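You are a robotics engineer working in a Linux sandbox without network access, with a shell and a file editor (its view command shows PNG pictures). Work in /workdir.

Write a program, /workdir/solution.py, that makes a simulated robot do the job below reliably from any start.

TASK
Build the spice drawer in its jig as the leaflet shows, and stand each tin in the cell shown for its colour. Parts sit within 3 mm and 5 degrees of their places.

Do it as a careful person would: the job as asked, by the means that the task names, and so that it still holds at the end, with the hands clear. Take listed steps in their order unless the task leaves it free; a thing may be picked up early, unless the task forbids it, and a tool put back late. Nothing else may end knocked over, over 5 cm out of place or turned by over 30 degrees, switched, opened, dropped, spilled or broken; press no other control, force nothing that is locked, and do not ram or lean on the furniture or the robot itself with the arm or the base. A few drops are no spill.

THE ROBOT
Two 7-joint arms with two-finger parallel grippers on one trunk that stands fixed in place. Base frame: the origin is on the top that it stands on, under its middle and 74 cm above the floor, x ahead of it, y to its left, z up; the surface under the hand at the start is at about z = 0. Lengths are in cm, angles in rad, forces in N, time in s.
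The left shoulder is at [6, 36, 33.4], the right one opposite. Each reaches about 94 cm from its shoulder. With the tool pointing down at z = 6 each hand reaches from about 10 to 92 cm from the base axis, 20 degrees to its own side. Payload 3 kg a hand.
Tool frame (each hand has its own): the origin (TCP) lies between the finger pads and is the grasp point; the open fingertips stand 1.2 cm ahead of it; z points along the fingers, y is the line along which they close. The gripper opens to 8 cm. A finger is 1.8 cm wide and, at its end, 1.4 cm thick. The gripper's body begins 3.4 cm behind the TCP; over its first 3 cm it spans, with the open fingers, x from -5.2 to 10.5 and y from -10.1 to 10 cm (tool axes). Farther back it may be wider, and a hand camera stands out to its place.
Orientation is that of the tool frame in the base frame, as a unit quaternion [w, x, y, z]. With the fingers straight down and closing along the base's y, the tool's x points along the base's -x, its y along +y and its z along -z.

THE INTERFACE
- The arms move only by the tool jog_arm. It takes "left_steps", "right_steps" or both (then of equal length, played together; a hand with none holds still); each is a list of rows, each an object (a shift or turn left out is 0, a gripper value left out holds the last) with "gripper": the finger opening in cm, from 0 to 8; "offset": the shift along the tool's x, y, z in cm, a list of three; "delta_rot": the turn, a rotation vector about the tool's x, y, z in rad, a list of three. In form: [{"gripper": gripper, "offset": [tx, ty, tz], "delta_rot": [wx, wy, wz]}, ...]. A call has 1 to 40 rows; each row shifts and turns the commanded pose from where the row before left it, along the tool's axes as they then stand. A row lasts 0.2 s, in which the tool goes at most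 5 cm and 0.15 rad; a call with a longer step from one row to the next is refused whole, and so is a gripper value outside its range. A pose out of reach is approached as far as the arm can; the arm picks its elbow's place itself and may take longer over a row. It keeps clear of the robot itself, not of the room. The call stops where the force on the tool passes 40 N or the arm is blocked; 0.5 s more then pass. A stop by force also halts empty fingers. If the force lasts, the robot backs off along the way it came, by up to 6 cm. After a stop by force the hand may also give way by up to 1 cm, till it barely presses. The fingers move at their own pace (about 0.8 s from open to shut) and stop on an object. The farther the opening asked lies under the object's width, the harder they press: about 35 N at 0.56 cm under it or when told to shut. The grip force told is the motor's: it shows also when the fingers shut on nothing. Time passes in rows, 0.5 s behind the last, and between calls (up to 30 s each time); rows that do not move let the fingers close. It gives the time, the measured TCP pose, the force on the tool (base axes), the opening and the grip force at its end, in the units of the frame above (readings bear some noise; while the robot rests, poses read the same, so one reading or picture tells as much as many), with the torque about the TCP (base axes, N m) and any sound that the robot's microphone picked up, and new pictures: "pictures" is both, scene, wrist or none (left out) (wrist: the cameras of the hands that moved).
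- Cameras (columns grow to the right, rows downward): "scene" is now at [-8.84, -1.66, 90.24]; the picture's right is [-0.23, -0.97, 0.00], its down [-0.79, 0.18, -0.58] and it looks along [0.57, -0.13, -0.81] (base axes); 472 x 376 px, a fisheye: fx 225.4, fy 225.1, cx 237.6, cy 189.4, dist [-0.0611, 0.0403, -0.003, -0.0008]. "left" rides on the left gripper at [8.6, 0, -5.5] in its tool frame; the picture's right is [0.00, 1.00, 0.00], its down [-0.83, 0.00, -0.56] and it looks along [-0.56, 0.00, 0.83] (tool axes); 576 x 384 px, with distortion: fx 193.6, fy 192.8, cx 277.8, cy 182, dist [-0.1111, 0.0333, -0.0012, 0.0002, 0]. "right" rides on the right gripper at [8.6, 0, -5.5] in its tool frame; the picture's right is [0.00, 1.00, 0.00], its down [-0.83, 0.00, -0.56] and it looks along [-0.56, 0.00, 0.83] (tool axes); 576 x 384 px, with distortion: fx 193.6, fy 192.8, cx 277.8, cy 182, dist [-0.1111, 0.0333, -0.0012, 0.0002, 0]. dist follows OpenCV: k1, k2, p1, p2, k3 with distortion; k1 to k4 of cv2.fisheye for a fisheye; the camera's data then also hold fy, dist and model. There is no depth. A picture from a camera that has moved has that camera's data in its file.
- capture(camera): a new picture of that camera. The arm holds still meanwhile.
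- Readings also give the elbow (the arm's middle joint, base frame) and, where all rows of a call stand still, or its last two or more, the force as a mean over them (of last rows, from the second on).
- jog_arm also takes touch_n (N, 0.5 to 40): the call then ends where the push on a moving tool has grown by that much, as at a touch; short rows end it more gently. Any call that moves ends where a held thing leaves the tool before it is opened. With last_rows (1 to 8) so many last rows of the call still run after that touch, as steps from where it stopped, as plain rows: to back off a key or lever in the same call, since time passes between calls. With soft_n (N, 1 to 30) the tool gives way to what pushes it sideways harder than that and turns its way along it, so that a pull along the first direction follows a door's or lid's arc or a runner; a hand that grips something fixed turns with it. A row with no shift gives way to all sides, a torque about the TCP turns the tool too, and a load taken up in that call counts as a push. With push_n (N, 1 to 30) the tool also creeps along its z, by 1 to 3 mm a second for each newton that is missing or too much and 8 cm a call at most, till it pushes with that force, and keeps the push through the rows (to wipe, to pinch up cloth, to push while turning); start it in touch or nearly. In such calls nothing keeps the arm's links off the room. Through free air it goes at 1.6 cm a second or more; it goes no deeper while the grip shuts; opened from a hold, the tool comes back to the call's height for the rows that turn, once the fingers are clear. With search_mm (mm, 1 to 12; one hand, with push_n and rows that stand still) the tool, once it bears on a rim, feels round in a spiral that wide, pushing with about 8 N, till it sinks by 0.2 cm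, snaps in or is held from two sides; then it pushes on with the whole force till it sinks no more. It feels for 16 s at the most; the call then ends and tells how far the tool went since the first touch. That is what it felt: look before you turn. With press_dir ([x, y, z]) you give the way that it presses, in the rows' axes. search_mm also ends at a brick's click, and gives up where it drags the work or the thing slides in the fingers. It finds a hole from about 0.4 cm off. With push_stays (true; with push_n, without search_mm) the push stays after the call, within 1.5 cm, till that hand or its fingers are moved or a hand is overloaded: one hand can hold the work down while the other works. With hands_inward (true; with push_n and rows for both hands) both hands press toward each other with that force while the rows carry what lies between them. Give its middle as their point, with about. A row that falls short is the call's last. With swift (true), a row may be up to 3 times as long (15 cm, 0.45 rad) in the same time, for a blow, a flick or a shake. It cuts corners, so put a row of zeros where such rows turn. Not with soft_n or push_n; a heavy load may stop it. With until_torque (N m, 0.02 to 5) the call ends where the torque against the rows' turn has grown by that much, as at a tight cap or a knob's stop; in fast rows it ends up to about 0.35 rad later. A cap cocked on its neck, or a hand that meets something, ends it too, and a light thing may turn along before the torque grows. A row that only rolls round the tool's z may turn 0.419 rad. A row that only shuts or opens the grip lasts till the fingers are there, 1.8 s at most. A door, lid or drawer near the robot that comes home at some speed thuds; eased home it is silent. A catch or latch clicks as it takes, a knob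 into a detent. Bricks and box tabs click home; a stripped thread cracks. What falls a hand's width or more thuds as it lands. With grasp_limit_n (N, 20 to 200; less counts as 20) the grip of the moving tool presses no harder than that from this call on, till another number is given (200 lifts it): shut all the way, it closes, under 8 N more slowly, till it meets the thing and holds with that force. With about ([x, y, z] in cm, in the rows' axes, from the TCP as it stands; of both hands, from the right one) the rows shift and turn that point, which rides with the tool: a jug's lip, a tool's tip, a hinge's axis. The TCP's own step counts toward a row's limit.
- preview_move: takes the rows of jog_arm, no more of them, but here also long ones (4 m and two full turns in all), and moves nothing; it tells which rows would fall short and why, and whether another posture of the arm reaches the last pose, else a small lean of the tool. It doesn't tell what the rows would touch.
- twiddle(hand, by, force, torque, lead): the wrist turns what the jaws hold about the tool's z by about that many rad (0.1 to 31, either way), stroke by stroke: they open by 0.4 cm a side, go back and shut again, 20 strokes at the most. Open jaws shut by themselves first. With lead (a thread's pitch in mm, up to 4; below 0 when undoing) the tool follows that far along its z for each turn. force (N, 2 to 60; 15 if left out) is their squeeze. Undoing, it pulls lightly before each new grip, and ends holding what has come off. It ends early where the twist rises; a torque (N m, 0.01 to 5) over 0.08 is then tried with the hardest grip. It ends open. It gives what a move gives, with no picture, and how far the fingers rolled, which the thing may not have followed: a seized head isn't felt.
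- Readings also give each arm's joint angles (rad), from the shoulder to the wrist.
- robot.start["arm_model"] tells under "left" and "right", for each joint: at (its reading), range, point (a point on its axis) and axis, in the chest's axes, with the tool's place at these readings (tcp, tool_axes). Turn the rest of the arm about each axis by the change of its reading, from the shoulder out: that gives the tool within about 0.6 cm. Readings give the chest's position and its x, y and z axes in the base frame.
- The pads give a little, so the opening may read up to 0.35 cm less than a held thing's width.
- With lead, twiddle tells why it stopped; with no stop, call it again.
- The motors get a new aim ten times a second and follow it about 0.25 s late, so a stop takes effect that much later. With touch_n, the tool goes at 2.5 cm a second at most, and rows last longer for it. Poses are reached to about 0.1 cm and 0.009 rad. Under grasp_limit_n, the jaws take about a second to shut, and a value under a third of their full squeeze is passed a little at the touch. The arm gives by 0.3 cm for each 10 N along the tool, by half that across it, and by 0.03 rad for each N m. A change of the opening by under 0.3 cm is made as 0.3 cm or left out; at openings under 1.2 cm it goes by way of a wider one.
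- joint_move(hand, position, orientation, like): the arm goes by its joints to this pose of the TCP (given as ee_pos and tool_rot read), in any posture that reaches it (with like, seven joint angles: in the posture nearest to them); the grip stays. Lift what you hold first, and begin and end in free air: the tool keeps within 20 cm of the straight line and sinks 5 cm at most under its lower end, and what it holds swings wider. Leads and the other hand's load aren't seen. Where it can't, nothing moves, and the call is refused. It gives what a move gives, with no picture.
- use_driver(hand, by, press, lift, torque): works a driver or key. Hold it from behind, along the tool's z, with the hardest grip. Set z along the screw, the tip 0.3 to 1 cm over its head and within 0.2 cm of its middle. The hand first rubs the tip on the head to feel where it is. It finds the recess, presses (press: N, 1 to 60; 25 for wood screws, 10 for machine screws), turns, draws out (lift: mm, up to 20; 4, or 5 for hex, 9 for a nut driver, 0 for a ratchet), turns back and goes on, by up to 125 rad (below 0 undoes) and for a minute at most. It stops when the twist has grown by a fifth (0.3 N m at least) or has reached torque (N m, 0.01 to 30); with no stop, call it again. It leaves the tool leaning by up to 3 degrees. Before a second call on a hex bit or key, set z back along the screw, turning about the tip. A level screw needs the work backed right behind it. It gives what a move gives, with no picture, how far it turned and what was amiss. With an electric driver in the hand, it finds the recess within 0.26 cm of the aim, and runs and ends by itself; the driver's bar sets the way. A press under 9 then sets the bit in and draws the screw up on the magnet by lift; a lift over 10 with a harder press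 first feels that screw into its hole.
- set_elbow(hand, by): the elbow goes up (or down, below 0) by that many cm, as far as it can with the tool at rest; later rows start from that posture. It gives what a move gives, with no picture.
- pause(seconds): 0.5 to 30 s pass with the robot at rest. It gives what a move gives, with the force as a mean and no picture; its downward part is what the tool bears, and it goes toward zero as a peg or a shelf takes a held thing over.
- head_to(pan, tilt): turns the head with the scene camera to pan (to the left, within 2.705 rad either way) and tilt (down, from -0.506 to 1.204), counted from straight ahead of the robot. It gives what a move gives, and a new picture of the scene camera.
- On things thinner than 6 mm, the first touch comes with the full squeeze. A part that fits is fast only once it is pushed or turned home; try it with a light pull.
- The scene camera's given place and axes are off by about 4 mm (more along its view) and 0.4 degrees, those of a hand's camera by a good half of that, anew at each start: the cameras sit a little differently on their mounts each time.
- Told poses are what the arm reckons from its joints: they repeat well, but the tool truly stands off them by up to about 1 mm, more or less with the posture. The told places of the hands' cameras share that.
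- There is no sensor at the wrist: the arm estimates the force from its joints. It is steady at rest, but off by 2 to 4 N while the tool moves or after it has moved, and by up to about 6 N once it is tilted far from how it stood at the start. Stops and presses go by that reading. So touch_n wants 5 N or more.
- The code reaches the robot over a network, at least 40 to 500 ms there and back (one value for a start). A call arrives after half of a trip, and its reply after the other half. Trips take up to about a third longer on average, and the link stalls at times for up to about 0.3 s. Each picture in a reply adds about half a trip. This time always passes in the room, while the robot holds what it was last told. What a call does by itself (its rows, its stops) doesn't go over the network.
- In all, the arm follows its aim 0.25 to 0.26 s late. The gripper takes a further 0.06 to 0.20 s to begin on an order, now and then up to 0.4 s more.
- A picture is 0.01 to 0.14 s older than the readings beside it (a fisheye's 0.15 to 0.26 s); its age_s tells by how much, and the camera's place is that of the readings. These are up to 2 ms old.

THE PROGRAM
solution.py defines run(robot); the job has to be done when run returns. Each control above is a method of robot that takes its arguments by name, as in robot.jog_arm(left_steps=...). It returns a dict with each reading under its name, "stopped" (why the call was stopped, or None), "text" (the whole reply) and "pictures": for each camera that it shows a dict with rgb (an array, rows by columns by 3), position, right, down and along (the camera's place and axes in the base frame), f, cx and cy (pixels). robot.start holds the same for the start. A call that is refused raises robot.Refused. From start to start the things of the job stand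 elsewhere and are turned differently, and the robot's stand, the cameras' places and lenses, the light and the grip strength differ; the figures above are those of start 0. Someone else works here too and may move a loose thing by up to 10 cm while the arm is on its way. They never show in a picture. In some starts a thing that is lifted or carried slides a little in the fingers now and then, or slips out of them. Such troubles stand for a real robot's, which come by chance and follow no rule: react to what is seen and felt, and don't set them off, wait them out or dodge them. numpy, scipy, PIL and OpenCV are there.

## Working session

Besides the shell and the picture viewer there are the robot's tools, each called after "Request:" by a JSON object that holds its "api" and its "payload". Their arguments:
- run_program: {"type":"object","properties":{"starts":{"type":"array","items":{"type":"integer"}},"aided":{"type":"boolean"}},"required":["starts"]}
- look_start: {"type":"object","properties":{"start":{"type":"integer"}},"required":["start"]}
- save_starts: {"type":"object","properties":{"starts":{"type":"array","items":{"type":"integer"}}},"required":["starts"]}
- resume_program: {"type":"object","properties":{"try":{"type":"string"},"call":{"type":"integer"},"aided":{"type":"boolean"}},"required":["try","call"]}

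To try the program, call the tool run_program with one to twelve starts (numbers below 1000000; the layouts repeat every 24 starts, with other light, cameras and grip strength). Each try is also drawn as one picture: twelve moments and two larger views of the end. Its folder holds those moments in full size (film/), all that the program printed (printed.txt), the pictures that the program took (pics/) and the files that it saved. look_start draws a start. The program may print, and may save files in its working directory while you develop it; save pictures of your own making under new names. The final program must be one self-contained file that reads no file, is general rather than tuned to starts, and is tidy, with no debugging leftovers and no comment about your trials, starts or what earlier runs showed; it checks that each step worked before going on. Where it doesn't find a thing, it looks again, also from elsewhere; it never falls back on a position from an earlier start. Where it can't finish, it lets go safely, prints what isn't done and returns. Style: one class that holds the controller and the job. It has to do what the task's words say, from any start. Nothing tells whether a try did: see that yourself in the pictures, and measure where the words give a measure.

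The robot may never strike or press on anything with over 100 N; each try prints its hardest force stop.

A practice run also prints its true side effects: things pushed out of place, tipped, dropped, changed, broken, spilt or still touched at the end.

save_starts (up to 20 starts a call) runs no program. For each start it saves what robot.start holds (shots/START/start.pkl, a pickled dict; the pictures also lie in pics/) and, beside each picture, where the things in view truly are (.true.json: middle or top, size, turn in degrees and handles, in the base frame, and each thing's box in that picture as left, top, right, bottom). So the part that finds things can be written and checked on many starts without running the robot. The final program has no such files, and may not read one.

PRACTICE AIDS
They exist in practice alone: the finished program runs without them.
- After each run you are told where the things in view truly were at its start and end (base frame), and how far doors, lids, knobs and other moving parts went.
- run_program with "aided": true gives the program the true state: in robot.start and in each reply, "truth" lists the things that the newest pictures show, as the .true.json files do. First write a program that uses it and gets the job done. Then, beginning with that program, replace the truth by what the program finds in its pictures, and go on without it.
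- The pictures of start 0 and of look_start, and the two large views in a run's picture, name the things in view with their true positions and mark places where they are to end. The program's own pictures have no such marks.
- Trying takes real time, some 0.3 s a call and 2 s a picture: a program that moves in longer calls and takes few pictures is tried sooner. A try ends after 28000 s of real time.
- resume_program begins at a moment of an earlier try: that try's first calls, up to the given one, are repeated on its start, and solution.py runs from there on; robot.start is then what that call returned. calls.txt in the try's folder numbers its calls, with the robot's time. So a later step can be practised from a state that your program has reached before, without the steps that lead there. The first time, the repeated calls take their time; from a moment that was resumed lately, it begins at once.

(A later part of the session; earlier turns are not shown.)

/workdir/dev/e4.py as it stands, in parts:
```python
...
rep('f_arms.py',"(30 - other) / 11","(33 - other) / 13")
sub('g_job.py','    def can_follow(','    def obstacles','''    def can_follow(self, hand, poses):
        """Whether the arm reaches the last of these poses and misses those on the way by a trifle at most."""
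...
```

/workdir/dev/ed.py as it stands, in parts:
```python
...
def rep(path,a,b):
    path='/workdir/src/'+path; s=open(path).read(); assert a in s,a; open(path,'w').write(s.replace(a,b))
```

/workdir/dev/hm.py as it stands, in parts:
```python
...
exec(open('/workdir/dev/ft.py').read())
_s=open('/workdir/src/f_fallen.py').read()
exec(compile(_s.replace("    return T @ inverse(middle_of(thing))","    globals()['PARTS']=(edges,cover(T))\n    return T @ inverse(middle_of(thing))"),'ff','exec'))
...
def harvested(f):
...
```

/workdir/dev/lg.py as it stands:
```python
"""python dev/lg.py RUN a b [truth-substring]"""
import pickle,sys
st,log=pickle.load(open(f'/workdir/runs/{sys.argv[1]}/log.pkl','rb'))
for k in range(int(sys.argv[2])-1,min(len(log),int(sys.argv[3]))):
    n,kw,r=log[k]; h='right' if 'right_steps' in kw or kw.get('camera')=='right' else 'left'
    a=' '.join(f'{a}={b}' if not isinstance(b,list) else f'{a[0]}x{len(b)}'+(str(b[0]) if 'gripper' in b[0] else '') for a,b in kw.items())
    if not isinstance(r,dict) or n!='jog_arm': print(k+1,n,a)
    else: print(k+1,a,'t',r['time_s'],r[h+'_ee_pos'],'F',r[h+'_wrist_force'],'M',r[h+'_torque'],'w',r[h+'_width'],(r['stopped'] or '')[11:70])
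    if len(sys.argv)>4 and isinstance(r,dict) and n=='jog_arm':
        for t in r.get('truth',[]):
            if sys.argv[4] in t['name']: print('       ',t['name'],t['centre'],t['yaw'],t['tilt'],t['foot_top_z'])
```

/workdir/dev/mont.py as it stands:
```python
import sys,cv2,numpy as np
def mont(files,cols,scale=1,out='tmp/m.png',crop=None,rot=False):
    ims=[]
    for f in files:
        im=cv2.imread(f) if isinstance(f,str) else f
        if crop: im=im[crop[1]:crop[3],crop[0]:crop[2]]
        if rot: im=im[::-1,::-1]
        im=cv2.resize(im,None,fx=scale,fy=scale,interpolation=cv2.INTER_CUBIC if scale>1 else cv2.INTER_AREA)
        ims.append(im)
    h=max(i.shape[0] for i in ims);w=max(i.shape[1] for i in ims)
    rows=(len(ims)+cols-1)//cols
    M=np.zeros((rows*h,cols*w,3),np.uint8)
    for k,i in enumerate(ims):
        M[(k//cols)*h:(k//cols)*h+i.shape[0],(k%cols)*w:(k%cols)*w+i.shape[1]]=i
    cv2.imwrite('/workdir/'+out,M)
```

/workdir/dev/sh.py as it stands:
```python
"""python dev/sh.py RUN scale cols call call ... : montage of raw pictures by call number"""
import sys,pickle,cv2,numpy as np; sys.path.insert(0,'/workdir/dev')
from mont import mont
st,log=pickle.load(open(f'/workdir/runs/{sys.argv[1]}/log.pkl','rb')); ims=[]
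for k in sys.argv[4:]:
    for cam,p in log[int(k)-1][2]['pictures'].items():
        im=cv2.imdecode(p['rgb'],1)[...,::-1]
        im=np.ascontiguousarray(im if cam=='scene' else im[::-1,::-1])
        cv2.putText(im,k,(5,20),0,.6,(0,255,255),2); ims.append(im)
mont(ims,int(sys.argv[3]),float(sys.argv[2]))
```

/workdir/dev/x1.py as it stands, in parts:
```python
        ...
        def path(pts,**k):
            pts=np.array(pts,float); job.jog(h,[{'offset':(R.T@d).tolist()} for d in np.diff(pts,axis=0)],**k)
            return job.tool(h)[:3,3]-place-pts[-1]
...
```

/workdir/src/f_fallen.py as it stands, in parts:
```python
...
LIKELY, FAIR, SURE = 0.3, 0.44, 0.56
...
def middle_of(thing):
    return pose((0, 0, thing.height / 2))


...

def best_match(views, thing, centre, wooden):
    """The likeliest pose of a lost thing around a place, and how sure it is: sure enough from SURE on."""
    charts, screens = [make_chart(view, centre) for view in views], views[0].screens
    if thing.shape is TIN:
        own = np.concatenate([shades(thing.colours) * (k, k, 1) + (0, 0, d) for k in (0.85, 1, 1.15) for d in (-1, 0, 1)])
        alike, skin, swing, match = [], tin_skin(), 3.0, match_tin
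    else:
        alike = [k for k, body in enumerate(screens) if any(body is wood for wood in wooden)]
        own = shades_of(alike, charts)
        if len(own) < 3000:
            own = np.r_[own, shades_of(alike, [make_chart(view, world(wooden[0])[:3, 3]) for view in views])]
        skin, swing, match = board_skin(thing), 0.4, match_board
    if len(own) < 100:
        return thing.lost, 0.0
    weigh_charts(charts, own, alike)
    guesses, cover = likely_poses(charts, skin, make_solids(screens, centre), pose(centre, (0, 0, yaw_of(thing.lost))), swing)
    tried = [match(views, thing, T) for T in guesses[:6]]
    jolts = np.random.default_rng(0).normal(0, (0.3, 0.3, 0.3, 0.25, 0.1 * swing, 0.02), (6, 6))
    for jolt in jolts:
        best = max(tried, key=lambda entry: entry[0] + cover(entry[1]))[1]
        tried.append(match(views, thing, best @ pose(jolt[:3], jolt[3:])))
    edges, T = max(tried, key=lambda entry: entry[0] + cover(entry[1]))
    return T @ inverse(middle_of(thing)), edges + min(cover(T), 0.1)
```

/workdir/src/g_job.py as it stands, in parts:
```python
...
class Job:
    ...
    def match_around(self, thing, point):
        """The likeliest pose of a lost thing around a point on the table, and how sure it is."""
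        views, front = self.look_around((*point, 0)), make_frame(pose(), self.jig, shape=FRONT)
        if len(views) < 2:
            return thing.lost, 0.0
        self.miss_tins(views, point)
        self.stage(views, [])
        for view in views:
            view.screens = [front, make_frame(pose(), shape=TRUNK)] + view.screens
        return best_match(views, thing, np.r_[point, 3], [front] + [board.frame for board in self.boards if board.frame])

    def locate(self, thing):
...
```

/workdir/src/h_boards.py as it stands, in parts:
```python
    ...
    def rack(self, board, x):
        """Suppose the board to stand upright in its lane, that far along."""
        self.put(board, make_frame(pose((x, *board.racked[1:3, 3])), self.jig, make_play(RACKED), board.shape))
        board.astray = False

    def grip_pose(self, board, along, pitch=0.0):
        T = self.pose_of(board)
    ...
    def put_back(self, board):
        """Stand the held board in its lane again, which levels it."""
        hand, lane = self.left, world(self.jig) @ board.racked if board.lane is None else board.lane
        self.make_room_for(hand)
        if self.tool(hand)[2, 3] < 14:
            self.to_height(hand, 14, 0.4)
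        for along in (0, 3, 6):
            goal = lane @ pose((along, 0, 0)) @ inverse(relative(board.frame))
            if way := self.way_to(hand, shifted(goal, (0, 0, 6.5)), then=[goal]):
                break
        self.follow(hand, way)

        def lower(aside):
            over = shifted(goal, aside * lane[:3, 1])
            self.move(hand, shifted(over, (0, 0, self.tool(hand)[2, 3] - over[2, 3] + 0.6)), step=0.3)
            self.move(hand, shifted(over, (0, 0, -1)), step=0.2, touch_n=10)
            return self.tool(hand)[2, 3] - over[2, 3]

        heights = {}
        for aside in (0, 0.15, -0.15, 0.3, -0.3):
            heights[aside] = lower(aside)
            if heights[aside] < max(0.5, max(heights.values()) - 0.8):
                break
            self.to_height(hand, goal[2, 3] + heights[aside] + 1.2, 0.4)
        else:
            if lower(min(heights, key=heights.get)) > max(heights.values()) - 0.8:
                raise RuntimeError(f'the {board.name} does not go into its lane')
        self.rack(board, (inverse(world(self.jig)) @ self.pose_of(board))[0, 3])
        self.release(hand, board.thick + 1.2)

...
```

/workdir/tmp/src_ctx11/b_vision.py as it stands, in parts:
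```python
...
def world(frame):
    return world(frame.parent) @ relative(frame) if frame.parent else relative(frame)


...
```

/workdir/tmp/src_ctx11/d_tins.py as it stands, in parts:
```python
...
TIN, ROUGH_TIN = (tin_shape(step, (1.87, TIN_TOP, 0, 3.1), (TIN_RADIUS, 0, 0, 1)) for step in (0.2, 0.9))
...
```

View /workdir/tmp/m90.png

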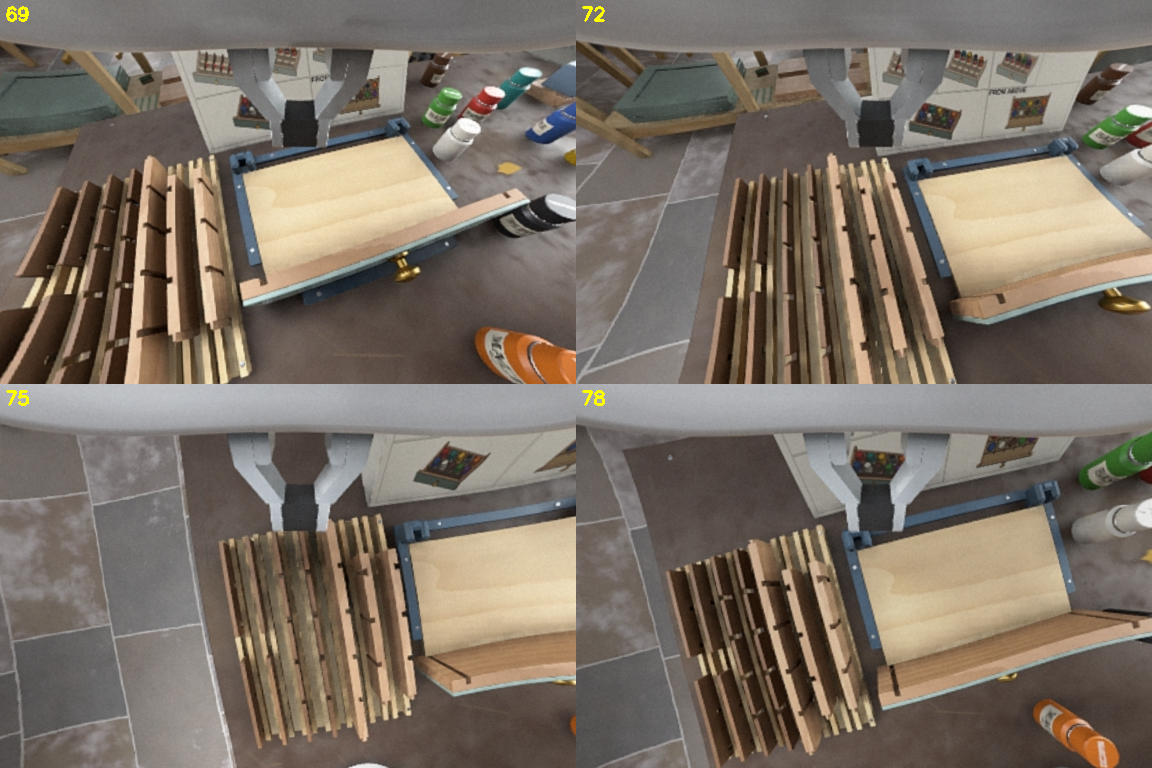

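View /workdir/tmp/m91.png

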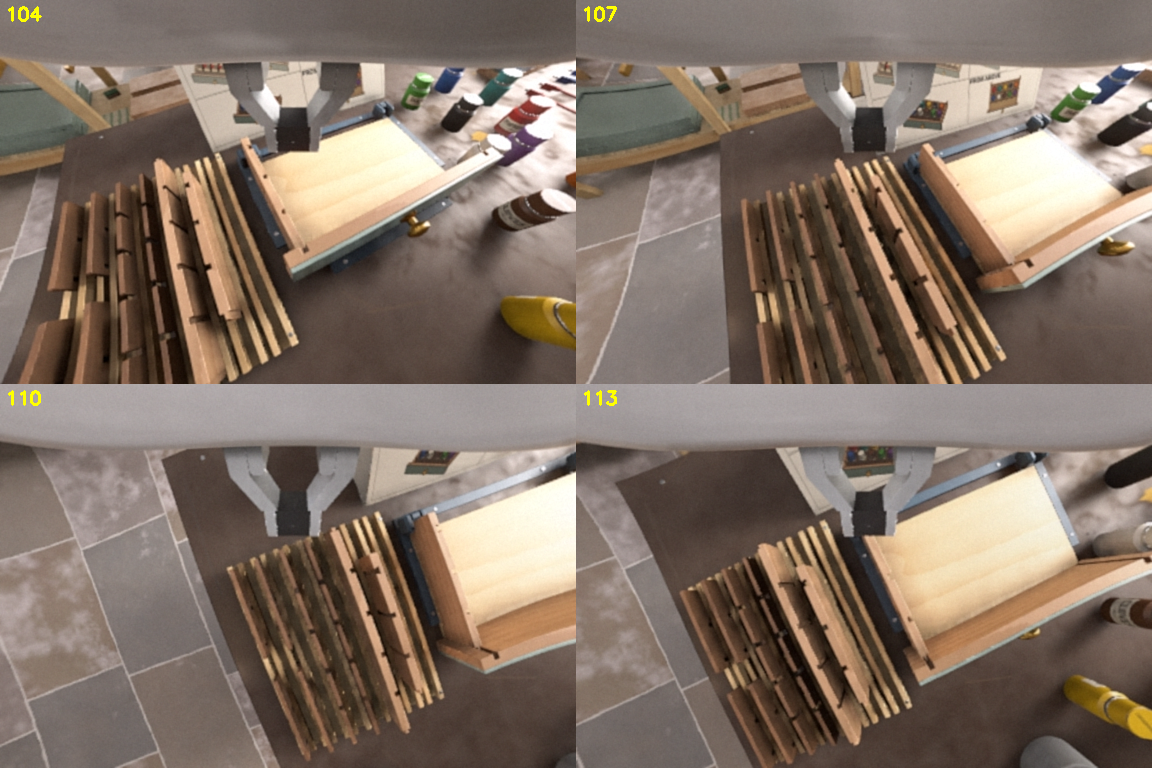

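```bash
cd /workdir; cat src/c_kit.py; cat src/f_grips.py
```

```text
# ---------------------------------------------------------------- the kit
# The jig's frame lies on the table under the middle of the drawer front's inner face, x towards the back.
# A board's frame lies in the middle of its lower edge, x along it.

STRAIGHT_IN = [(0, -0.25, 0), (0, -1.25, 0)]
ONE_END_FIRST = [(-0.25, 0.05, 0.012), (-0.25, -0.35, 0.025), (0.12, -0.35, 0.025), (0.12, -0.75, 0), (0, -1.25, 0)]


def mirrored(*boxes):
    return list(boxes) + [(x0, x1, -y1, -y0, z0, z1) for x0, x1, y0, y1, z0, z1 in boxes]


def notches(places, y0, y1, z0, z1, half=0.35):
    return [(x - half, x + half, y0, y1, z0, z1) for x in places]


def divider_shape(half, slots, chamfered, mouth):
    """A divider whose top is chamfered to that distance on both sides of some places."""
    return make_shape([(-half, half, -0.3, 0.3, 0, 3.6)], slots + notches(chamfered, -0.3, 0.3, 3.45, 3.6, mouth),
                      vague=notches(np.add.outer(chamfered, (-mouth, mouth)).ravel(), -1, 1, 3.4, 3.5, 0.05))


def side_shape(inner):
    return make_shape([(-9.6, 10.4, -0.6, 0.6, 0, 5.2), (-10.4, -9.6, -0.3, 0.3, 0, 5.2)],
                      notches((-4.3, 1.7, 8), 0, 0.6 * inner, 0, 5.2),
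                      vague=[(7.4, 8.6, -1, 1, -1, 6), (-11, -9.61, -1, 1, -1, 6)])


def joined(a, b):
    return Record(lines=np.r_[a.lines, b.lines + a.lines.max() + 1],
                  **{key: np.r_[getattr(a, key), getattr(b, key)] for key in ('blocks', 'points', 'axes')})


def make_board(name, shape, racked, place, yaw=0.0, grip=0.0, entries=((6.0, 0),), way_in=STRAIGHT_IN, drop=0.0, twin=None):
    """A board with its places in rack and drawer, and how it is handled.

    grip: where along it the fingers go. entries: the heights of its foot at which it meets slots, each with a shift
    along it that keeps its shoulder free. way_in: its shifts along and down, and its tilts, from just over a slot on.
    drop: how far over the floor the hand must leave it to stay off the drawer's front. twin: an axis about which it
    may be turned round."""
    low, high = shape.blocks[:, :, 0].min(0), shape.blocks[:, :, 1].max(0)
    middle = pose((0, 0, high[2] / 2))
    twins = [pose()] + ([middle @ pose(turn=np.pi * np.array(twin)) @ inverse(middle)] if twin else [])
    return Record(name=name, shape=shape, half=high[0], thick=high[1] - low[1], height=high[2], twins=twins,
                  racked=pose((*racked, RACK_FLOOR)), seated=pose((*place, FLOOR), (0, 0, yaw)),
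                  grip=grip, entries=entries, way_in=way_in, drop=drop,
                  lane=None, marks=None, tries=0, tried=[], frame=None, lost=None, steps=0, astray=False, done=False)


def make_boards():
    """The boards in the order of the leaflet."""
    side = dict(grip=-1.0, entries=((FRONT_TOP, 0.25), (3.7, -0.02)))
    across, short = dict(yaw=-np.pi / 2, way_in=ONE_END_FIRST), dict(grip=2.15, entries=((6.0, -0.1), (2.6, 0)))
    return [make_board('left side', LEFT_SIDE, (7.1, 21.5), (9.6, 15.3), **side),
            make_board('right side', RIGHT_SIDE, (7.1, 25.2), (9.6, -15.3), **side),
            make_board('back', BACK, (7.5, 28.9), (17.6, 0), twin=(0, 1, 0), **across),
            make_board('rear long divider', LONG, (7.5, 32.6), (11.3, 0), twin=(0, 0, 1), **across),
            make_board('front long divider', LONG, (7.5, 36.3), (5.3, 0), twin=(0, 0, 1), drop=1.3, **across)] + [
        make_board(f'short divider {k + 1}', SHORT, racked, (10.65, 6 * k - 9), **short)
        for k, racked in enumerate([(15.9, 40), (15.9, 43.7), (-1, 40), (-1, 43.7)])]


FLOOR, RACK_FLOOR, FRONT_TOP = 0.8, 0.6, 8.2
SLOTS = (-9, -3, 3, 9)
DRAWER = joined(make_shape([(0, 18.25, -15.9, 15.9, 0, FLOOR), (-1.6, 0, -17.5, 17.5, 0, FRONT_TOP)],
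                           mirrored((-0.83, 0, 14.95, 15.65, FLOOR, FRONT_TOP))),
                make_shape([(-2.07, -1.6, -17.5, 17.5, 0, FRONT_TOP)]))
RACK = make_shape([(-8.4, 23.2, y, y + 0.8, 0, 1.8) for k, half in enumerate([0.7] * 3 + [0.4] * 4)
                   for y in 21.5 + 3.7 * k + np.array([half, -half - 0.8])] + [(-8.4, 23.2, 20, 44.9, 0, RACK_FLOOR)],
                  vague=[(-9, 24, 19, 46, -1, 1.7)], spacing=0.7)
FITTINGS = make_shape([(-5.5, -2.07, -2, 2, 2, 6)] + mirrored((18.1, 21.5, 13.6, 17.2, 0, 3.6)), spacing=50)
FRONT = make_shape([(-1.62, 0.02, -17.52, 17.52, FLOOR, FRONT_TOP + 0.02)], spacing=50)
FULL_DRAWER = make_shape([(-2, 18, -16, 16, 0, 7.8)], spacing=50)
MAST = [(-4.5, 4.5, -2, 2, 0, 7), (-2, 2, -4.5, 4.5, 0, 7), (-3.5, 3.5, -3.5, 3.5, 0, 7), (-7, 7, -3, 3, 7, 10.5)]
TRUNK = make_shape(MAST + [(-5, 2, -2, 2, 10, 22)] + mirrored((-1, 13, 29, 43, 0, 22)), spacing=50)
LEFT_SIDE, RIGHT_SIDE = side_shape(-1), side_shape(1)
BACK = make_shape([(-14.7, 14.7, -0.6, 0.6, 0, 5.2), (-15.25, 15.25, -0.3, 0.3, 0, 5.2)],
                  notches(SLOTS, -0.6, -0.05, 0, 5.2),
                  vague=[(14.6, 16, -1, 1, -1, 6), (-16, -14.6, -1, 1, -1, 6)])
LONG = divider_shape(15.23, notches(SLOTS, -0.3, 0.3, 1.77, 3.6), SLOTS, 0.5)
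SHORT = divider_shape(6.7, notches((-5.35, 0.65), -0.3, 0.3, 0, 1.83), (-6.7, 6.7), 0.15)


def gripper_shape(opening):
    """What of the hand shows in its own camera, a little enlarged, in the tool's frame."""
    half = opening / 2
    return make_shape([(-3.4, 3.4, -10.2, 10.2, -9, -3.3)] + mirrored(
        (-1.1, 1.1, half - 0.02, half + 1.6, -1.2, 1.4), (-1.25, 1.25, half + 0.2, half + 2.3, -2.2, -1.2),
        (-1.25, 1.25, half + 0.2, half + 2.9, -3.3, -2.2)), spacing=50)


def colour_steps(view, points):
    """The colour steps along rows of points in the tool's frame, each scaled to under 1."""
    image = np.log(cv2.GaussianBlur(view.rgb, (0, 0), 0.8) + 12)
    steps = 30 * np.diff(sample(image, project(view, carry(world(view.tool), points))), axis=-2)
    return steps / (np.linalg.norm(steps, axis=-1, keepdims=True) + 1)


def top_marks(board, view):
    """How the top of a held board shows in the hand's camera, along two rows."""
    ends = carry(relative(board.frame), grid((-board.half - 0.15, board.half + 0.15), [0], [board.height]))
    eye, top = relative(view.camera)[:3, 3], ends[:, 2].mean()
    xs = eye[0] - (top - eye[2]) * np.tan(np.arange(-0.15, 1.27, 0.005))
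    xs = xs[(xs > ends[:, 0].min()) & (xs < ends[:, 0].max())]
    points = np.array([grid(xs, [side * board.thick], [top]) for side in (-0.3, 0.3)])
    return Record(points=points, steps=colour_steps(view, points), slid=0.0)


def slip_of(marks, view):
    """How a board has moved in the fingers since its marks were noted: along, down, and in tilt.

    What shows behind a notch changes, so a step may have turned round. A board seldom moves up."""
    slips = grid(span(0.5, 0.05), span(0.7, 0.1) + 0.4, span(0.24, 0.01))
    x, y, z = np.moveaxis(marks.points, -1, 0)
    scores = 0.4 * slips[:, 1].clip(None, 0) - 0.03 * np.log1p(((slips / (0.1, 0.05, 0.02)) ** 2).sum(1))
    for part in np.array_split(np.arange(len(slips)), 20):
        along, down, tilt = slips[part].T[:, :, None, None]
        c, s = np.cos(tilt), np.sin(tilt)
        steps = colour_steps(view, np.stack([along + c * x + s * z, y + 0 * c, down + c * z - s * x], -1))
        likeness = (steps * marks.steps).sum(-1)
        scores[part] += np.maximum(likeness, -0.3 * likeness).sum((1, 2)) / (marks.steps ** 2).sum()
    return slips[scores.argmax()]


# ---------------------------------------------------------------- ways to hold things

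def cap_hold(lean):
    """A way to take a tin by its cap, to stand it up, with the fingers leaning so far off its axis: the tool's pose on
    the tin, its pose over a spot as it sets the tin down, and the width between the fingers."""
    local = downward((0, 0, 5.4 + 1.2 * np.cos(lean) + 0.9 * np.sin(abs(lean))), 0, lean)
    return Record(local=local, rest=local, width=2 * CAP_RADIUS, stands=True, passes=False)


def body_hold(local, pitch, width, passes=False, short=0.6):
    """The same for a way to take a lying tin with the fingertips, that far short of its axis: to pass it to the other
    hand if that has room at its cap, else to lay it down elsewhere."""
    back = pose((0, 0, -short))
    return Record(local=local @ back, rest=downward((0, 0, TIN_RADIUS), 0, pitch) @ back, width=width, stands=False,
                  passes=passes)


def side_hold(side, pitch, z, passes=False):
    return body_hold(downward((0, 0, z), 0, pitch + side * np.pi / 2), pitch, 2 * TIN_RADIUS, passes)


CAP_HOLDS = [cap_hold(lean) for lean in (0, -0.3, 0.3, -0.55, 0.55, -0.8, 0.8, -1.05, -1.25)]
PASS_HOLDS = [side_hold(1, *hold, True) for hold in ((0, 2.8), (0, 1.5), (0.3, 3), (0.3, 1.5), (-0.3, 1.5))]
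LAY_HOLDS = [side_hold(side, pitch, z) for pitch, z, side in product((0, -0.35, 0.3, -0.7), (3, 1.5), (-1, 1))]
LAY_HOLDS += [body_hold(pose((0, 0, TIN_TOP / 2), (side * np.pi / 2, 0, 0)), 0, TIN_TOP, short=short)
              for short, side in product((0.6, 1.4, 2.1), (1, -1))]


def raised(T, by):
    """A tool pose moved up as steeply as it can be without moving along the line on which the fingers close."""
    up = np.eye(3)[2] - T[2, 1] * T[:3, 1]
    return shifted(T, by * up / np.linalg.norm(up))


def grips_about(hand, axis, local, cloud, opening, gap, most):
    """The poses, turned about an axis, in which the hand has room and no more than that strain; the easiest first."""
    cloud, room = cloud[np.linalg.norm(cloud - axis[:3, 3], axis=1) < 36], hand_room(opening)
    grips = [axis @ pose(turn=(0, 0, turn)) @ local for turn in np.arange(36) * np.pi / 18]
    grips = [T for T in grips if abs(T[2, 1]) < 0.3 and T[2, 2] < -0.3 and strain(hand, T) < most]
    grips.sort(key=lambda T: strain(hand, T) + abs(T[2, 1]) + T[2, 2])
    return (T for T in grips if all(clearance(cloud, room, raised(T, up)) > gap for up in (0, 2, 5, 10)))


def end_hold(board):
    """The pose on a board of the hand that takes it by its end, to turn it upright."""
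    return downward((board.half - 1.4, 0, board.height / 2), np.pi, np.pi / 2)


def board_holds(board):
    """Ways to take a board from each of its four sides: the tool's pose on it before and after the closing fingers
    have twisted it straight, its width, their opening, and how much can go wrong."""
    for side in range(4):
        width, extent = (board.height, board.thick) if side % 2 else (board.thick, board.height)
        depths = (extent + 0.6, extent - 0.08, extent - 0.25) if side % 2 else (1.8, 1.3, 0.8)
        for twist, pitch, (rank, depth), slack in product(span(0.45 if side % 2 else 0.9, 0.15), (0, 0.2, -0.3, -0.6),
                                                          enumerate(depths), (1.4, 0.7)):
            pinched = min(depth, extent)
            seat = middle_of(board) @ pose(turn=(side * np.pi / 2, 0, 0)) @ pose((0, 0, (extent - pinched) / 2))
            tool = downward((0, 0, pinched / 2 - depth + 1.2 * np.cos(pitch) + 0.9 * np.sin(abs(pitch))), 0, pitch)
            yield Record(before=seat @ pose(turn=(twist, 0, 0)) @ tool, after=seat @ tool, width=width, from_top=not side,
                         opening=width / np.cos(twist) + (2 * depth - pinched) * np.tan(abs(twist)) + slack,
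                         risk=(side > 0) + abs(twist) + 2 * twist ** 2 + abs(pitch) + 0.3 * rank + 0.6 / slack)


def board_grips(hand, board, T, cloud):
    """The grips in which the hand has room for a board that lies as T, the surest first. The fingertips may just
    touch down. A grip that isn't from the board's top leaves room for the other hand at its end."""
    options = []
    for twin, hold in product(board.twins, board_holds(board)):
        grip = T @ twin @ hold.before
        if grip[2, 2] < -0.6 and abs(grip[2, 1]) < 0.6:
            for along in span(board.half - 1.8, 1.2):
                moved = shifted(grip, along * (T @ twin)[:3, 0])
                options.append((hold.risk + abs(along) / 8, strain(hand, moved), moved, hold, along))
    cloud, own = cloud[np.linalg.norm(cloud - T[:3, 3], axis=1) < 45], carry(T, surface(board.shape.blocks, 0.7))
    other_hand = surface(np.array([[(2, 20), (-10.5, 10.5), (-10.5, 10.5)]]), 2) + (board.half, 0, board.height / 2)
    for _, strained, grip, hold, along in sorted(options, key=lambda option: option[0] + option[1]):
        room, after = hand_room(hold.opening), shifted(hold.after, (along, 0, 0))
        if (strained < 1.15 and all(clearance(cloud, room, raised(grip, up)) > 0.1 for up in (0.2, 1.5, 4, 9))
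                and clearance(cloud, room[:3], grip) > 0.25 and gap_to(own, room, grip) > 0.05
                and (hold.from_top or gap_to(other_hand, room, after) > 0.7)):
            yield Record(pose=grip, held=inverse(after), width=hold.width, opening=hold.opening)


def strokes(T, cloud):
    """The strokes by which fingers on top of a tin that lies as T can draw it aside, each with the pose that the tin
    gets; the most freeing first. Along its axis it slides with the fingers, across it rolls half as far."""
    def clashes(S):
        x, y, z = carry(inverse(S), cloud).T
        return np.sum((np.hypot(x, y) < np.where(z < 4.8, TIN_RADIUS, CAP_RADIUS) - 0.3) & (z > 0.2) & (z < TIN_TOP - 0.2))

    axis, walls, found = T[:3, 2] * (1, 1, 0), cKDTree(cloud[cloud[:, 2] > T[2, 3]]), []
    for along, across in product((-5, -2.5, 0, 2.5, 5), (-2.5, 0, 2.5)):
        slide, roll = along * axis, across * np.cross((0, 0, 1), axis)
        way = [shifted(T, (slide + roll) * part) for part in (0.3, 0.6, 1)]
        if (along or across) and max(map(clashes, way)) <= clashes(T) and way[-1][0, 3] > 2:
            found.append((walls.query(carry(way[-1], TIN_SURFACE))[0].mean(), slide + 2 * roll, way[-1]))
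    return [(stroke, S) for _, stroke, S in sorted(found, key=lambda entry: -entry[0])]


def presses(hands, T, stroke, cloud):
    """The hands and poses in which shut fingers have room to press on top of a tin that lies as T, for that stroke."""
    top = carry(T, (0, 0, 2.4)) + (0, 0, TIN_RADIUS - 0.2) - 0.1 * stroke
    for pitch, hand in product((0, -0.35, 0.35, -0.7), hands):
        local = downward((0, 0, 1.2 * np.cos(pitch) + 0.9 * np.sin(abs(pitch))), 0, pitch)
        for first in islice(grips_about(hand, pose(top), local, cloud, 0, 0.15, 0.9), 12):
            if all(clearance(cloud, hand_room(0), shifted(first, stroke * part)) > 0.15 for part in (0.3, 0.6, 1)):
                yield hand, first
```

```bash
cd /workdir; cp -r src tmp/src_ctx12; cd dev; python - <<'E'
from ed import *
rep('f_fallen.py','''def best_match(views, thing, centre, wooden):
    """The likeliest pose of a lost thing around a place, and how sure it is: sure enough from SURE on."""''','''def best_match(views, thing, centre, wooden, homes):
    """The likeliest pose of a lost thing around a place, and how sure it is: sure enough from SURE on.

    Its colour suggests poses, and its edges decide. The homes are poses into which it may well have fallen."""''')
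rep('f_fallen.py','''    tried = [match(views, thing, T) for T in guesses[:6]]
''','''    homes = [T @ middle_of(thing) for T in homes if np.linalg.norm(T[:3, 3] - centre) < 15]
    tried = [match(views, thing, T) for T in guesses[:6] + homes]
''')
rep('g_job.py','''        return best_match(views, thing, np.r_[point, 3], [front] + [board.frame for board in self.boards if board.frame])
''','''        wooden = [front] + [board.frame for board in self.boards if board.frame]
        homes = [] if thing.shape is TIN else [thing.lane, world(self.jig) @ thing.seated]
        return best_match(views, thing, np.r_[point, 3], wooden, homes)
''')
rep('h_boards.py','''        board.astray = False

    def grip_pose''','''        board.lane, board.astray = world(board.frame), False

    def grip_pose''')
rep('h_boards.py','''        hand, lane = self.left, world(self.jig) @ board.racked if board.lane is None else board.lane
''','''        hand, lane = self.left, board.lane
''')
E
cd ..; cat dev/ed.py; cat dev/ft.py; cat tmp/hv1.txt tmp/hv2.txt; ls tmp/h | grep -c 042
```

```text
def sub(path,a,b,new):
    path='/workdir/src/'+path; s=open(path).read(); i=s.index(a); j=s.index(b,i+1) if b else len(s)
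    open(path,'w').write(s[:i]+new+s[j:])
def rep(path,a,b):
    path='/workdir/src/'+path; s=open(path).read(); assert a in s,a; open(path,'w').write(s.replace(a,b))
import sys,glob,json,os,pickle,time; sys.path.insert(0,'/workdir/dev')
exec(compile(''.join(open(_f).read() for _f in sorted(glob.glob('/workdir/src/[a-z]_*.py'))),'/workdir/solution.py','exec'))
from mont import mont
np.set_printoptions(precision=3,suppress=True,linewidth=170)
def load(f):
    f=f.replace('.png','').replace('.json','')
    p=json.load(open(f+'.json')); p['rgb']=cv2.imread(f+'.png')[...,::-1].copy()
    return p
def start(i): return pickle.load(open(f'/workdir/shots/{i}/start.pkl','rb'))
def told_mount(d,h):
    T=pose(d[h+'_ee_pos']); T[:3,:3]=Rotation.from_matrix(np.array(d['arm_model'][h]['tool_axes']).T).as_matrix()
    return inverse(T)@told_pose(d['pictures'][h])
def handview(f,M,mp,w,sig=(.05,.05,.05,.0015,.0015,.0015)):
    p=load(f); tool=make_frame(told_pose(p)@inverse(M),play=make_play(sig),shape=gripper_shape(w))
    v=make_view(p,make_frame(M,tool,mp),tool); v.name=f
    return v
def sceneview(f):
    p=load(f) if isinstance(f,str) else f
    return make_view(p,make_frame(told_pose(p),play=make_play((.4,.4,.5,.005,.005,.005))))
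def overlay(v,s=2,reach=3,rot=True):
    im=cv2.resize(np.clip(v.rgb,0,255).astype(np.uint8)[...,::-1],None,fx=s,fy=s,interpolation=cv2.INTER_CUBIC)
    for b,(P,A,L) in zip(v.bodies,visible_edges(v) if v.bodies else []):
        if not len(P): continue
        T=world(b); px,n=edge_normals(v,carry(T,P),A@T[:3,:3].T); o,t=snap(v,px,n,reach)
        for a,nn,oo,tt in zip(px,n,o,t):
            c=(0,255,0) if abs(oo)<1.2 and tt>.15 else (0,0,255) if tt>.15 else (255,0,0)
            f=lambda q:tuple(int(round(x*16)) for x in (q+.5)*s-.5)
            cv2.circle(im,f(a),18,c,-1,cv2.LINE_AA,4)
            if tt>.15: cv2.line(im,f(a),f(a+nn*oo),(0,255,255),1,cv2.LINE_AA,4)
    return im[::-1,::-1].copy() if rot and not v.fisheye else im
def edge_table(views,shape,reach=4,minn=8):
    D={}
    for v in views:
        for b,(P,A,L) in zip(v.bodies,visible_edges(v)):
            if b.shape is not shape or not len(P): continue
            T=world(b); W=carry(T,P); px,n=edge_normals(v,W,A@T[:3,:3].T); o,t=snap(v,px,n,reach)
            rate=((project(v,W+0.001*np.eye(3)[:,None])-px)*n).sum(-1).T/0.001@T[:3,:3]
            for k in range(len(P)):
                if t[k]>.2: D.setdefault(L[k],[]).append(np.r_[rate[k],o[k],t[k]])
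    for l,r in sorted(D.items()):
        r=np.array(r)
        if len(r)<minn: continue
        x=np.zeros(3)
        for _ in range(8):
            w=r[:,4]/(1+((r[:,3]-r[:,:3]@x)/.7)**2); H=r[:,:3].T@(r[:,:3]*w[:,None])+np.eye(3)*60; x=np.linalg.solve(H,r[:,:3].T@(w*r[:,3]))
        P=shape.points[shape.lines==l]
        print('xyz'[shape.axes[shape.lines==l][0].argmax()],np.round(P.mean(0),2),len(r),'shift',np.round(x,2),'sd',np.round(np.sqrt(np.diag(np.linalg.inv(H))),2),'mad %.2f'%np.median(np.abs(r[:,3]-r[:,:3]@x)))
JY={6:-3,13:-3,14:-3,15:-3,16:-3,17:-3,19:-3,5:2,9:2,0:17,3:17,11:17,7:27}
def JJ(i):
    i%=24
    return (25. if i in (8,17) else 30.),float(JY.get(i,7))
RECS={int(f.split('start')[1].split('/')[0]):f for f in sorted(glob.glob('/workdir/runs/01[12]_start*/rec.pkl'))}
def rec(i):
    r=pickle.load(open(RECS[i],'rb')); mp={h:make_play((.17,.17,.17,.003,.003,.003)) for h in ('left','right')}; V=[]
    for tag,h,p,w,ql,qr in r['pics']:
        if h=='scene': v=sceneview(p)
        else:
            M=told_mount(r['start'],h); tool=make_frame(told_pose(p)@inverse(M),play=make_play((.05,.05,.05,.0015,.0015,.0015)),shape=gripper_shape(max(w,.1)))
            v=make_view(p,make_frame(M,tool,mp[h]),tool)
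        v.tag=tag; v.hand=h; v.q={'left':ql,'right':qr}; V.append(v)
    return r,V,mp
def bgr(v): 
    im=v.rgb.astype(np.uint8)[...,::-1]
    return im if v.fisheye else im[::-1,::-1]
def calib(i):
    r,V,mp=rec(i); jig=make_frame(pose((*JJ(i),0)),play=make_play((1,1,0,0,0,.01)),shape=DRAWER); face=make_frame(np.eye(4),jig,shape=FACE); fx=make_frame(np.eye(4),jig,shape=FIXTURES)
    for v in V: v.bodies=[jig,face]; v.screens+=[fx]
    W=[v for v in V if not v.fisheye]
    fit(W,[jig.play,*mp.values()]+[v.tool.play for v in W],(6,4,3,2))
    fit(V[:1],[V[0].camera.play],(4,3,2))
    return r,V,mp,jig
def plane(v,o,u,w,nu,nv):
    g=np.asarray(o,float)+np.arange(nu)[None,:,None]*np.asarray(u,float)+np.arange(nv)[:,None,None]*np.asarray(w,float)
    return sample(v.rgb,project(v,g)).astype(np.uint8)[...,::-1].copy()
class Yes:
    class Refused(Exception): pass
    def preview_move(s, **k): return {'text': 'fine'}
def state(name):
    job = Job.__new__(Job); vars(job).update(pickle.load(open(f'/workdir/tmp/st_{name}.pkl', 'rb'))); job.robot = Yes()
    for t in job.tins:
        t.shape = TIN
        if t.frame: t.frame.shape = TIN
    return job
4
```

```bash
cd /workdir; cat > dev/hb.py <<'E'
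"""hb.py pattern [mod k]: run match_around on harvested looks for boards"""
import sys; A=sys.argv; sys.argv=['x']; __name__='x'
exec(open('/workdir/dev/hm.py').read())
fs=sorted(glob.glob('/workdir/tmp/h/'+A[1]+'.pkl'),key=lambda f:(f.rsplit('_',1)[0],int(f.rsplit('_',1)[1][:-4])))
if len(A)>2: fs=fs[int(A[3])::int(A[2])]
for f in fs:
    job,views,thing,point,T=harvested(f)
    if thing is None or thing.shape is TIN: continue
    if thing.lane is None: thing.lane=world(job.jig)@thing.racked
    t0=time.process_time()
    P,m=job.match_around(thing,point); mid=(P@middle_of(thing))[:3,3]
    near=min(list(T.values()) or [dict(name='?',centre=[0,0,0])],key=lambda t:np.linalg.norm(np.array(t['centre'])-mid))
    d=np.linalg.norm(np.array(near['centre'])-mid)
    print(os.path.basename(f)[9:-4],thing.name[:10],len(views),'m %.2f'%m,np.round(globals().get('PARTS',[0]),2),mid.round(1),'t%.0f'%np.degrees(np.arccos(P[2,2])),'|',near['name'][:12],'%.1f'%d,'t',near.get('tilt'),flush=True)
E
sleep 420; ls tmp/h | grep 042 | cut -d_ -f1,2 | sort | uniq -c; cat tmp/hv?.txt; pgrep -f harvest
```

```text
      5 042_start87
      7 042_start88
      3 042_start89
     23 042_start90
     15 042_start91
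13931
13933
```

```bash
cd /workdir; export OMP_NUM_THREADS=1 OPENBLAS_NUM_THREADS=1; while pgrep -f harvest.py >/dev/null; do sleep 5; done; python dev/hb.py '042_start9[01]*' 2 0 > tmp/a.txt & python dev/hb.py '042_start9[01]*' 2 1 > tmp/b.txt; wait; sort -t_ -k1,1n -k2,2n tmp/a.txt tmp/b.txt
```

```text
Still running in the background as job /tmp/bash_jobs.1000/20f77db446d7 (pid 14022).
```

```bash
cd /workdir; cat /tmp/bash_jobs.1000/20f77db446d7/stdout /tmp/bash_jobs.1000/20f77db446d7/stderr | cut -c1-110
```

```text
90_78 left side 4 m 0.64 [ 0.75 -0.11] [37.1 28.7  3.2] t3 | drawer side 3.6 t 180
90_91 left side 4 m 0.77 [ 0.81 -0.03] [37.1 28.6  3.2] t2 | drawer side 3.6 t 180
90_104 left side 4 m 0.43 [ 0.44 -0.01] [37.2 29.3  3.4] t41 | drawer side 2.9 t 180
90_117 left side 4 m 0.72 [ 0.79 -0.07] [37.1 28.6  3.2] t2 | drawer side 3.6 t 180
90_130 left side 4 m 0.42 [0.33 0.09] [36.4 29.4  4.2] t22 | drawer side 3.0 t 180
90_143 left side 4 m 0.74 [ 0.78 -0.05] [37.1 28.5  3.1] t0 | drawer side 3.7 t 180
90_156 left side 4 m 0.23 [ 0.24 -0.  ] [20.8 50.9  7.5] t10 | long divider 19.0 t 0
90_169 left side 4 m 0.73 [ 0.78 -0.05] [37.1 28.6  3.2] t1 | drawer side 3.6 t 180
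90_182 left side 4 m 0.74 [ 0.77 -0.03] [37.1 28.6  3.2] t1 | drawer side 3.6 t 180
90_195 left side 4 m 0.21 [ 0.21 -0.  ] [ 51.4 -15.8   7.1] t9 | salt tin 9.7 t 0
90_211 left side 4 m 0.35 [ 0.38 -0.03] [66.3 -6.2  2.7] t91 | salt tin 25.7 t 0
90_221 left side 2 m 0.31 [ 0.39 -0.08] [65.5 -5.3  4. ] t44 | salt tin 25.2 t 0
90_236 left side 4 m 0.76 [ 0.82 -0.06] [37.1 28.6  3.2] t1 | drawer side 3.6 t 180
90_249 left side 3 m 0.28 [ 0.29 -0.01] [61.9  2.6  5.1] t133 | salt tin 26.7 t 0
90_262 left side 4 m 0.76 [ 0.81 -0.04] [37.1 28.6  3.2] t2 | drawer side 3.6 t 180
90_275 left side 4 m 0.77 [ 0.77 -0.  ] [37.2 28.6  3.4] t2 | drawer side 3.7 t 180
90_288 left side 4 m 0.73 [ 0.8  -0.08] [37.1 28.6  3.2] t1 | drawer side 3.6 t 180
90_301 left side 4 m 0.42 [0.34 0.08] [36.6 29.1  3.5] t22 | drawer side 3.2 t 180
90_314 left side 4 m 0.75 [ 0.81 -0.06] [37.1 28.6  3.2] t2 | drawer side 3.6 t 180
90_327 left side 4 m 0.30 [ 0.31 -0.  ] [19.6 47.4  7.6] t37 | long divider 19.1 t 0
90_340 left side 4 m 0.56 [0.48 0.07] [36.6 29.   4.5] t32 | drawer side 3.5 t 180
90_353 left side 4 m 0.75 [ 0.8  -0.05] [37.1 28.6  3.2] t1 | drawer side 3.6 t 180
90_366 left side 4 m 0.75 [ 0.76 -0.01] [37.1 28.6  3.2] t1 | drawer side 3.6 t 180
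91_83 left side 4 m 0.67 [0.65 0.02] [39.7 12.3  3.5] t1 | drawer side 10.2 t 180
91_113 right side 4 m 0.77 [0.75 0.02] [37.3 22.2  3.2] t0 | drawer side 0.1 t 180
91_126 right side 4 m 0.68 [0.67 0.01] [37.3 22.2  3.2] t1 | drawer side 0.1 t 180
91_139 right side 4 m 0.76 [0.75 0.02] [37.3 22.2  3.3] t0 | drawer side 0.1 t 180
91_152 right side 4 m 0.35 [0.33 0.02] [37.1 21.9  3. ] t64 | drawer side 0.4 t 180
91_165 right side 4 m 0.79 [0.77 0.02] [37.3 22.2  3.2] t0 | drawer side 0.0 t 180
91_178 right side 4 m 0.39 [0.37 0.02] [37.4 22.9  4.6] t128 | drawer side 1.6 t 180
91_191 right side 4 m 0.74 [0.72 0.02] [37.3 22.2  3.2] t1 | drawer side 0.0 t 180
91_204 right side 4 m 0.31 [0.29 0.02] [36.7 20.7  4.2] t81 | drawer side 1.9 t 180
91_217 right side 4 m 0.74 [0.72 0.02] [37.3 22.2  3.2] t0 | drawer side 0.1 t 180
91_230 right side 4 m 0.71 [0.7  0.01] [37.3 22.1  3.2] t1 | drawer side 0.1 t 180
91_243 right side 4 m 0.71 [0.7  0.02] [37.3 22.2  3.2] t1 | drawer side 0.0 t 180
91_258 right side 4 m 0.22 [ 0.24 -0.02] [34.5 16.1  6.8] t49 | drawer side 7.7 t 180
91_271 right side 4 m 0.32 [0.32 0.01] [ 67.8 -18.1   3.9] t15 | juniper tin 29.2 t 0
91_287 right side 2 m 0.46 [0.41 0.05] [ 66.3 -13.1   3.9] t63 | pepper tin 31.8 t 0
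```

```bash
cd /workdir; python dev/lg.py 042_start88 167 256 | grep -v "preview\|capture" | cut -c1-125 | sed -n '1,8p;13,24p;34,50p'; python dev/sh.py 042_start88 1.0 2 180 183 186 189; cp tmp/m.png tmp/m88.png;  python dev/sh.py 042_start87 1.0 2 109 115; cp tmp/m.png tmp/m87.png
```

```text
167 lx4 t 340.9 [37.23, 22.06, 10.23] F [2.9, 1.6, -0.6] M [-0.15, 0.28, -0.07] w 2.38 
168 lx1{'gripper': 2.5999999999999996} t 342.7 [37.26, 22.07, 10.23] F [2.0, 2.0, -0.1] M [-0.22, 0.25, -0.15] w 2.66 
170 lx4 t 344.9 [36.31, 22.17, 9.77] F [2.3, 1.7, 2.3] M [-0.1, 0.31, 0.07] w 2.66 
172 lx5 touch_n=10 t 347.6 [36.29, 22.19, 7.51] F [1.7, 0.9, -1.2] M [-0.12, 0.39, -0.06] w 2.66 
173 lx5 touch_n=10 t 349.8 [36.37, 22.07, 5.23] F [2.3, 0.6, 1.9] M [-0.02, 0.24, -0.06] w 2.66 
174 lx1{'gripper': 0.0} t 351.1 [36.36, 22.09, 5.24] F [2.7, 1.4, 2.0] M [0.02, 0.15, -0.13] w 1.18 
176 lx5 t 353.5 [36.31, 22.13, 11.11] F [-0.1, 1.9, -0.6] M [-0.14, 0.12, -0.14] w 0.0 row 5 (left hand): the held thing left
177 lx1{'gripper': 0.0} t 354.8 [36.3, 22.13, 11.11] F [-0.1, 1.7, -0.9] M [-0.13, 0.12, -0.11] w 0.0 
191 lx1{'gripper': 3.7433318282589796} t 386.4 [44.92, 12.98, 20.97] F [2.2, 2.3, -1.0] M [-0.04, 0.34, 0.11] w 3.7 
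192 lx10 t 389.5 [37.05, 26.94, 9.84] F [2.1, 1.1, 2.7] M [-0.08, 0.33, -0.21] w 3.7 
193 lx6 touch_n=10 t 391.6 [37.16, 25.86, 7.32] F [2.4, 1.1, 1.7] M [-0.16, 0.28, -0.1] w 3.7 
194 lx5 touch_n=10 t 393.7 [37.11, 25.25, 5.14] F [0.8, 3.1, 3.8] M [-0.02, 0.14, 0.12] w 3.72 
195 lx1{'gripper': 0.0} t 399.7 [37.13, 25.25, 5.17] F [1.5, 4.9, 4.0] M [0.1, 0.07, 0.04] w 3.25 
196 lx1{'gripper': 3.7} t 401.2 [37.14, 25.2, 5.17] F [1.6, 3.2, 2.2] M [-0.2, 0.23, 0.09] w 3.75 
197 lx6 t 403.4 [37.07, 26.94, 9.84] F [2.7, 0.7, -0.9] M [-0.11, 0.35, -0.18] w 3.75 
198 lx1{'gripper': 0.0} t 405.0 [37.07, 26.93, 9.83] F [3.0, 1.1, -1.1] M [-0.16, 0.36, -0.17] w 0.0 
200 lx10 t 408.5 [32.3, 11.06, 21.08] F [2.8, 1.8, -1.2] M [-0.15, 0.37, 0.04] w 0.0 
203 lx6 t 411.8 [40.34, 24.5, 20.94] F [2.1, 1.3, 0.4] M [-0.08, 0.27, 0.03] w 0.0 
206 lx8 t 415.6 [51.13, 30.55, 20.99] F [-0.8, 0.2, 0.2] M [-0.01, 0.19, 0.03] w 0.0 
209 lx8 t 419.3 [44.62, 11.92, 20.98] F [2.7, -0.2, 0.7] M [0.27, 0.35, -0.05] w 0.0 
235 lx8 t 480.5 [44.72, 16.7, 21.05] F [2.4, 0.7, 0.5] M [0.22, 0.3, 0.13] w 0.0 
238 lx1{'gripper': 4.085400232429826} t 498.2 [44.73, 16.73, 21.05] F [2.6, 1.0, 0.4] M [0.21, 0.31, 0.15] w 4.12 
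239 lx9 t 500.9 [37.3, 26.12, 9.81] F [0.7, -0.8, 1.7] M [0.2, 0.14, 0.07] w 4.12 
240 lx6 touch_n=10 t 503.3 [37.15, 25.42, 7.32] F [2.7, 2.0, 0.6] M [-0.09, 0.57, -0.18] w 4.12 row 6 (left hand): the force 
241 lx1{'gripper': 4.12} t 504.6 [37.14, 25.42, 7.33] F [2.7, 1.7, 0.7] M [-0.09, 0.57, -0.17] w 4.12 
242 lx4 t 506.4 [37.31, 26.14, 9.8] F [1.4, 1.7, -0.9] M [-0.12, 0.17, -0.12] w 4.12 
243 lx1{'gripper': 0.0} t 507.9 [37.31, 26.13, 9.8] F [1.5, 1.7, -0.8] M [-0.12, 0.17, -0.12] w 0.0 
245 lx9 t 511.1 [32.4, 11.54, 21.03] F [1.7, 2.2, 0.1] M [-0.15, 0.35, -0.07] w 0.0 
248 lx6 t 514.4 [40.35, 25.05, 20.97] F [1.0, -0.3, 0.7] M [0.11, 0.11, -0.07] w 0.0 
251 lx8 t 518.0 [50.96, 31.28, 20.95] F [1.4, 0.1, -0.3] M [0.16, 0.25, 0.02] w 0.0 
254 lx8 t 521.9 [44.71, 12.58, 20.98] F [1.6, -0.8, 1.4] M [0.23, 0.22, -0.09] w 0.0 
```

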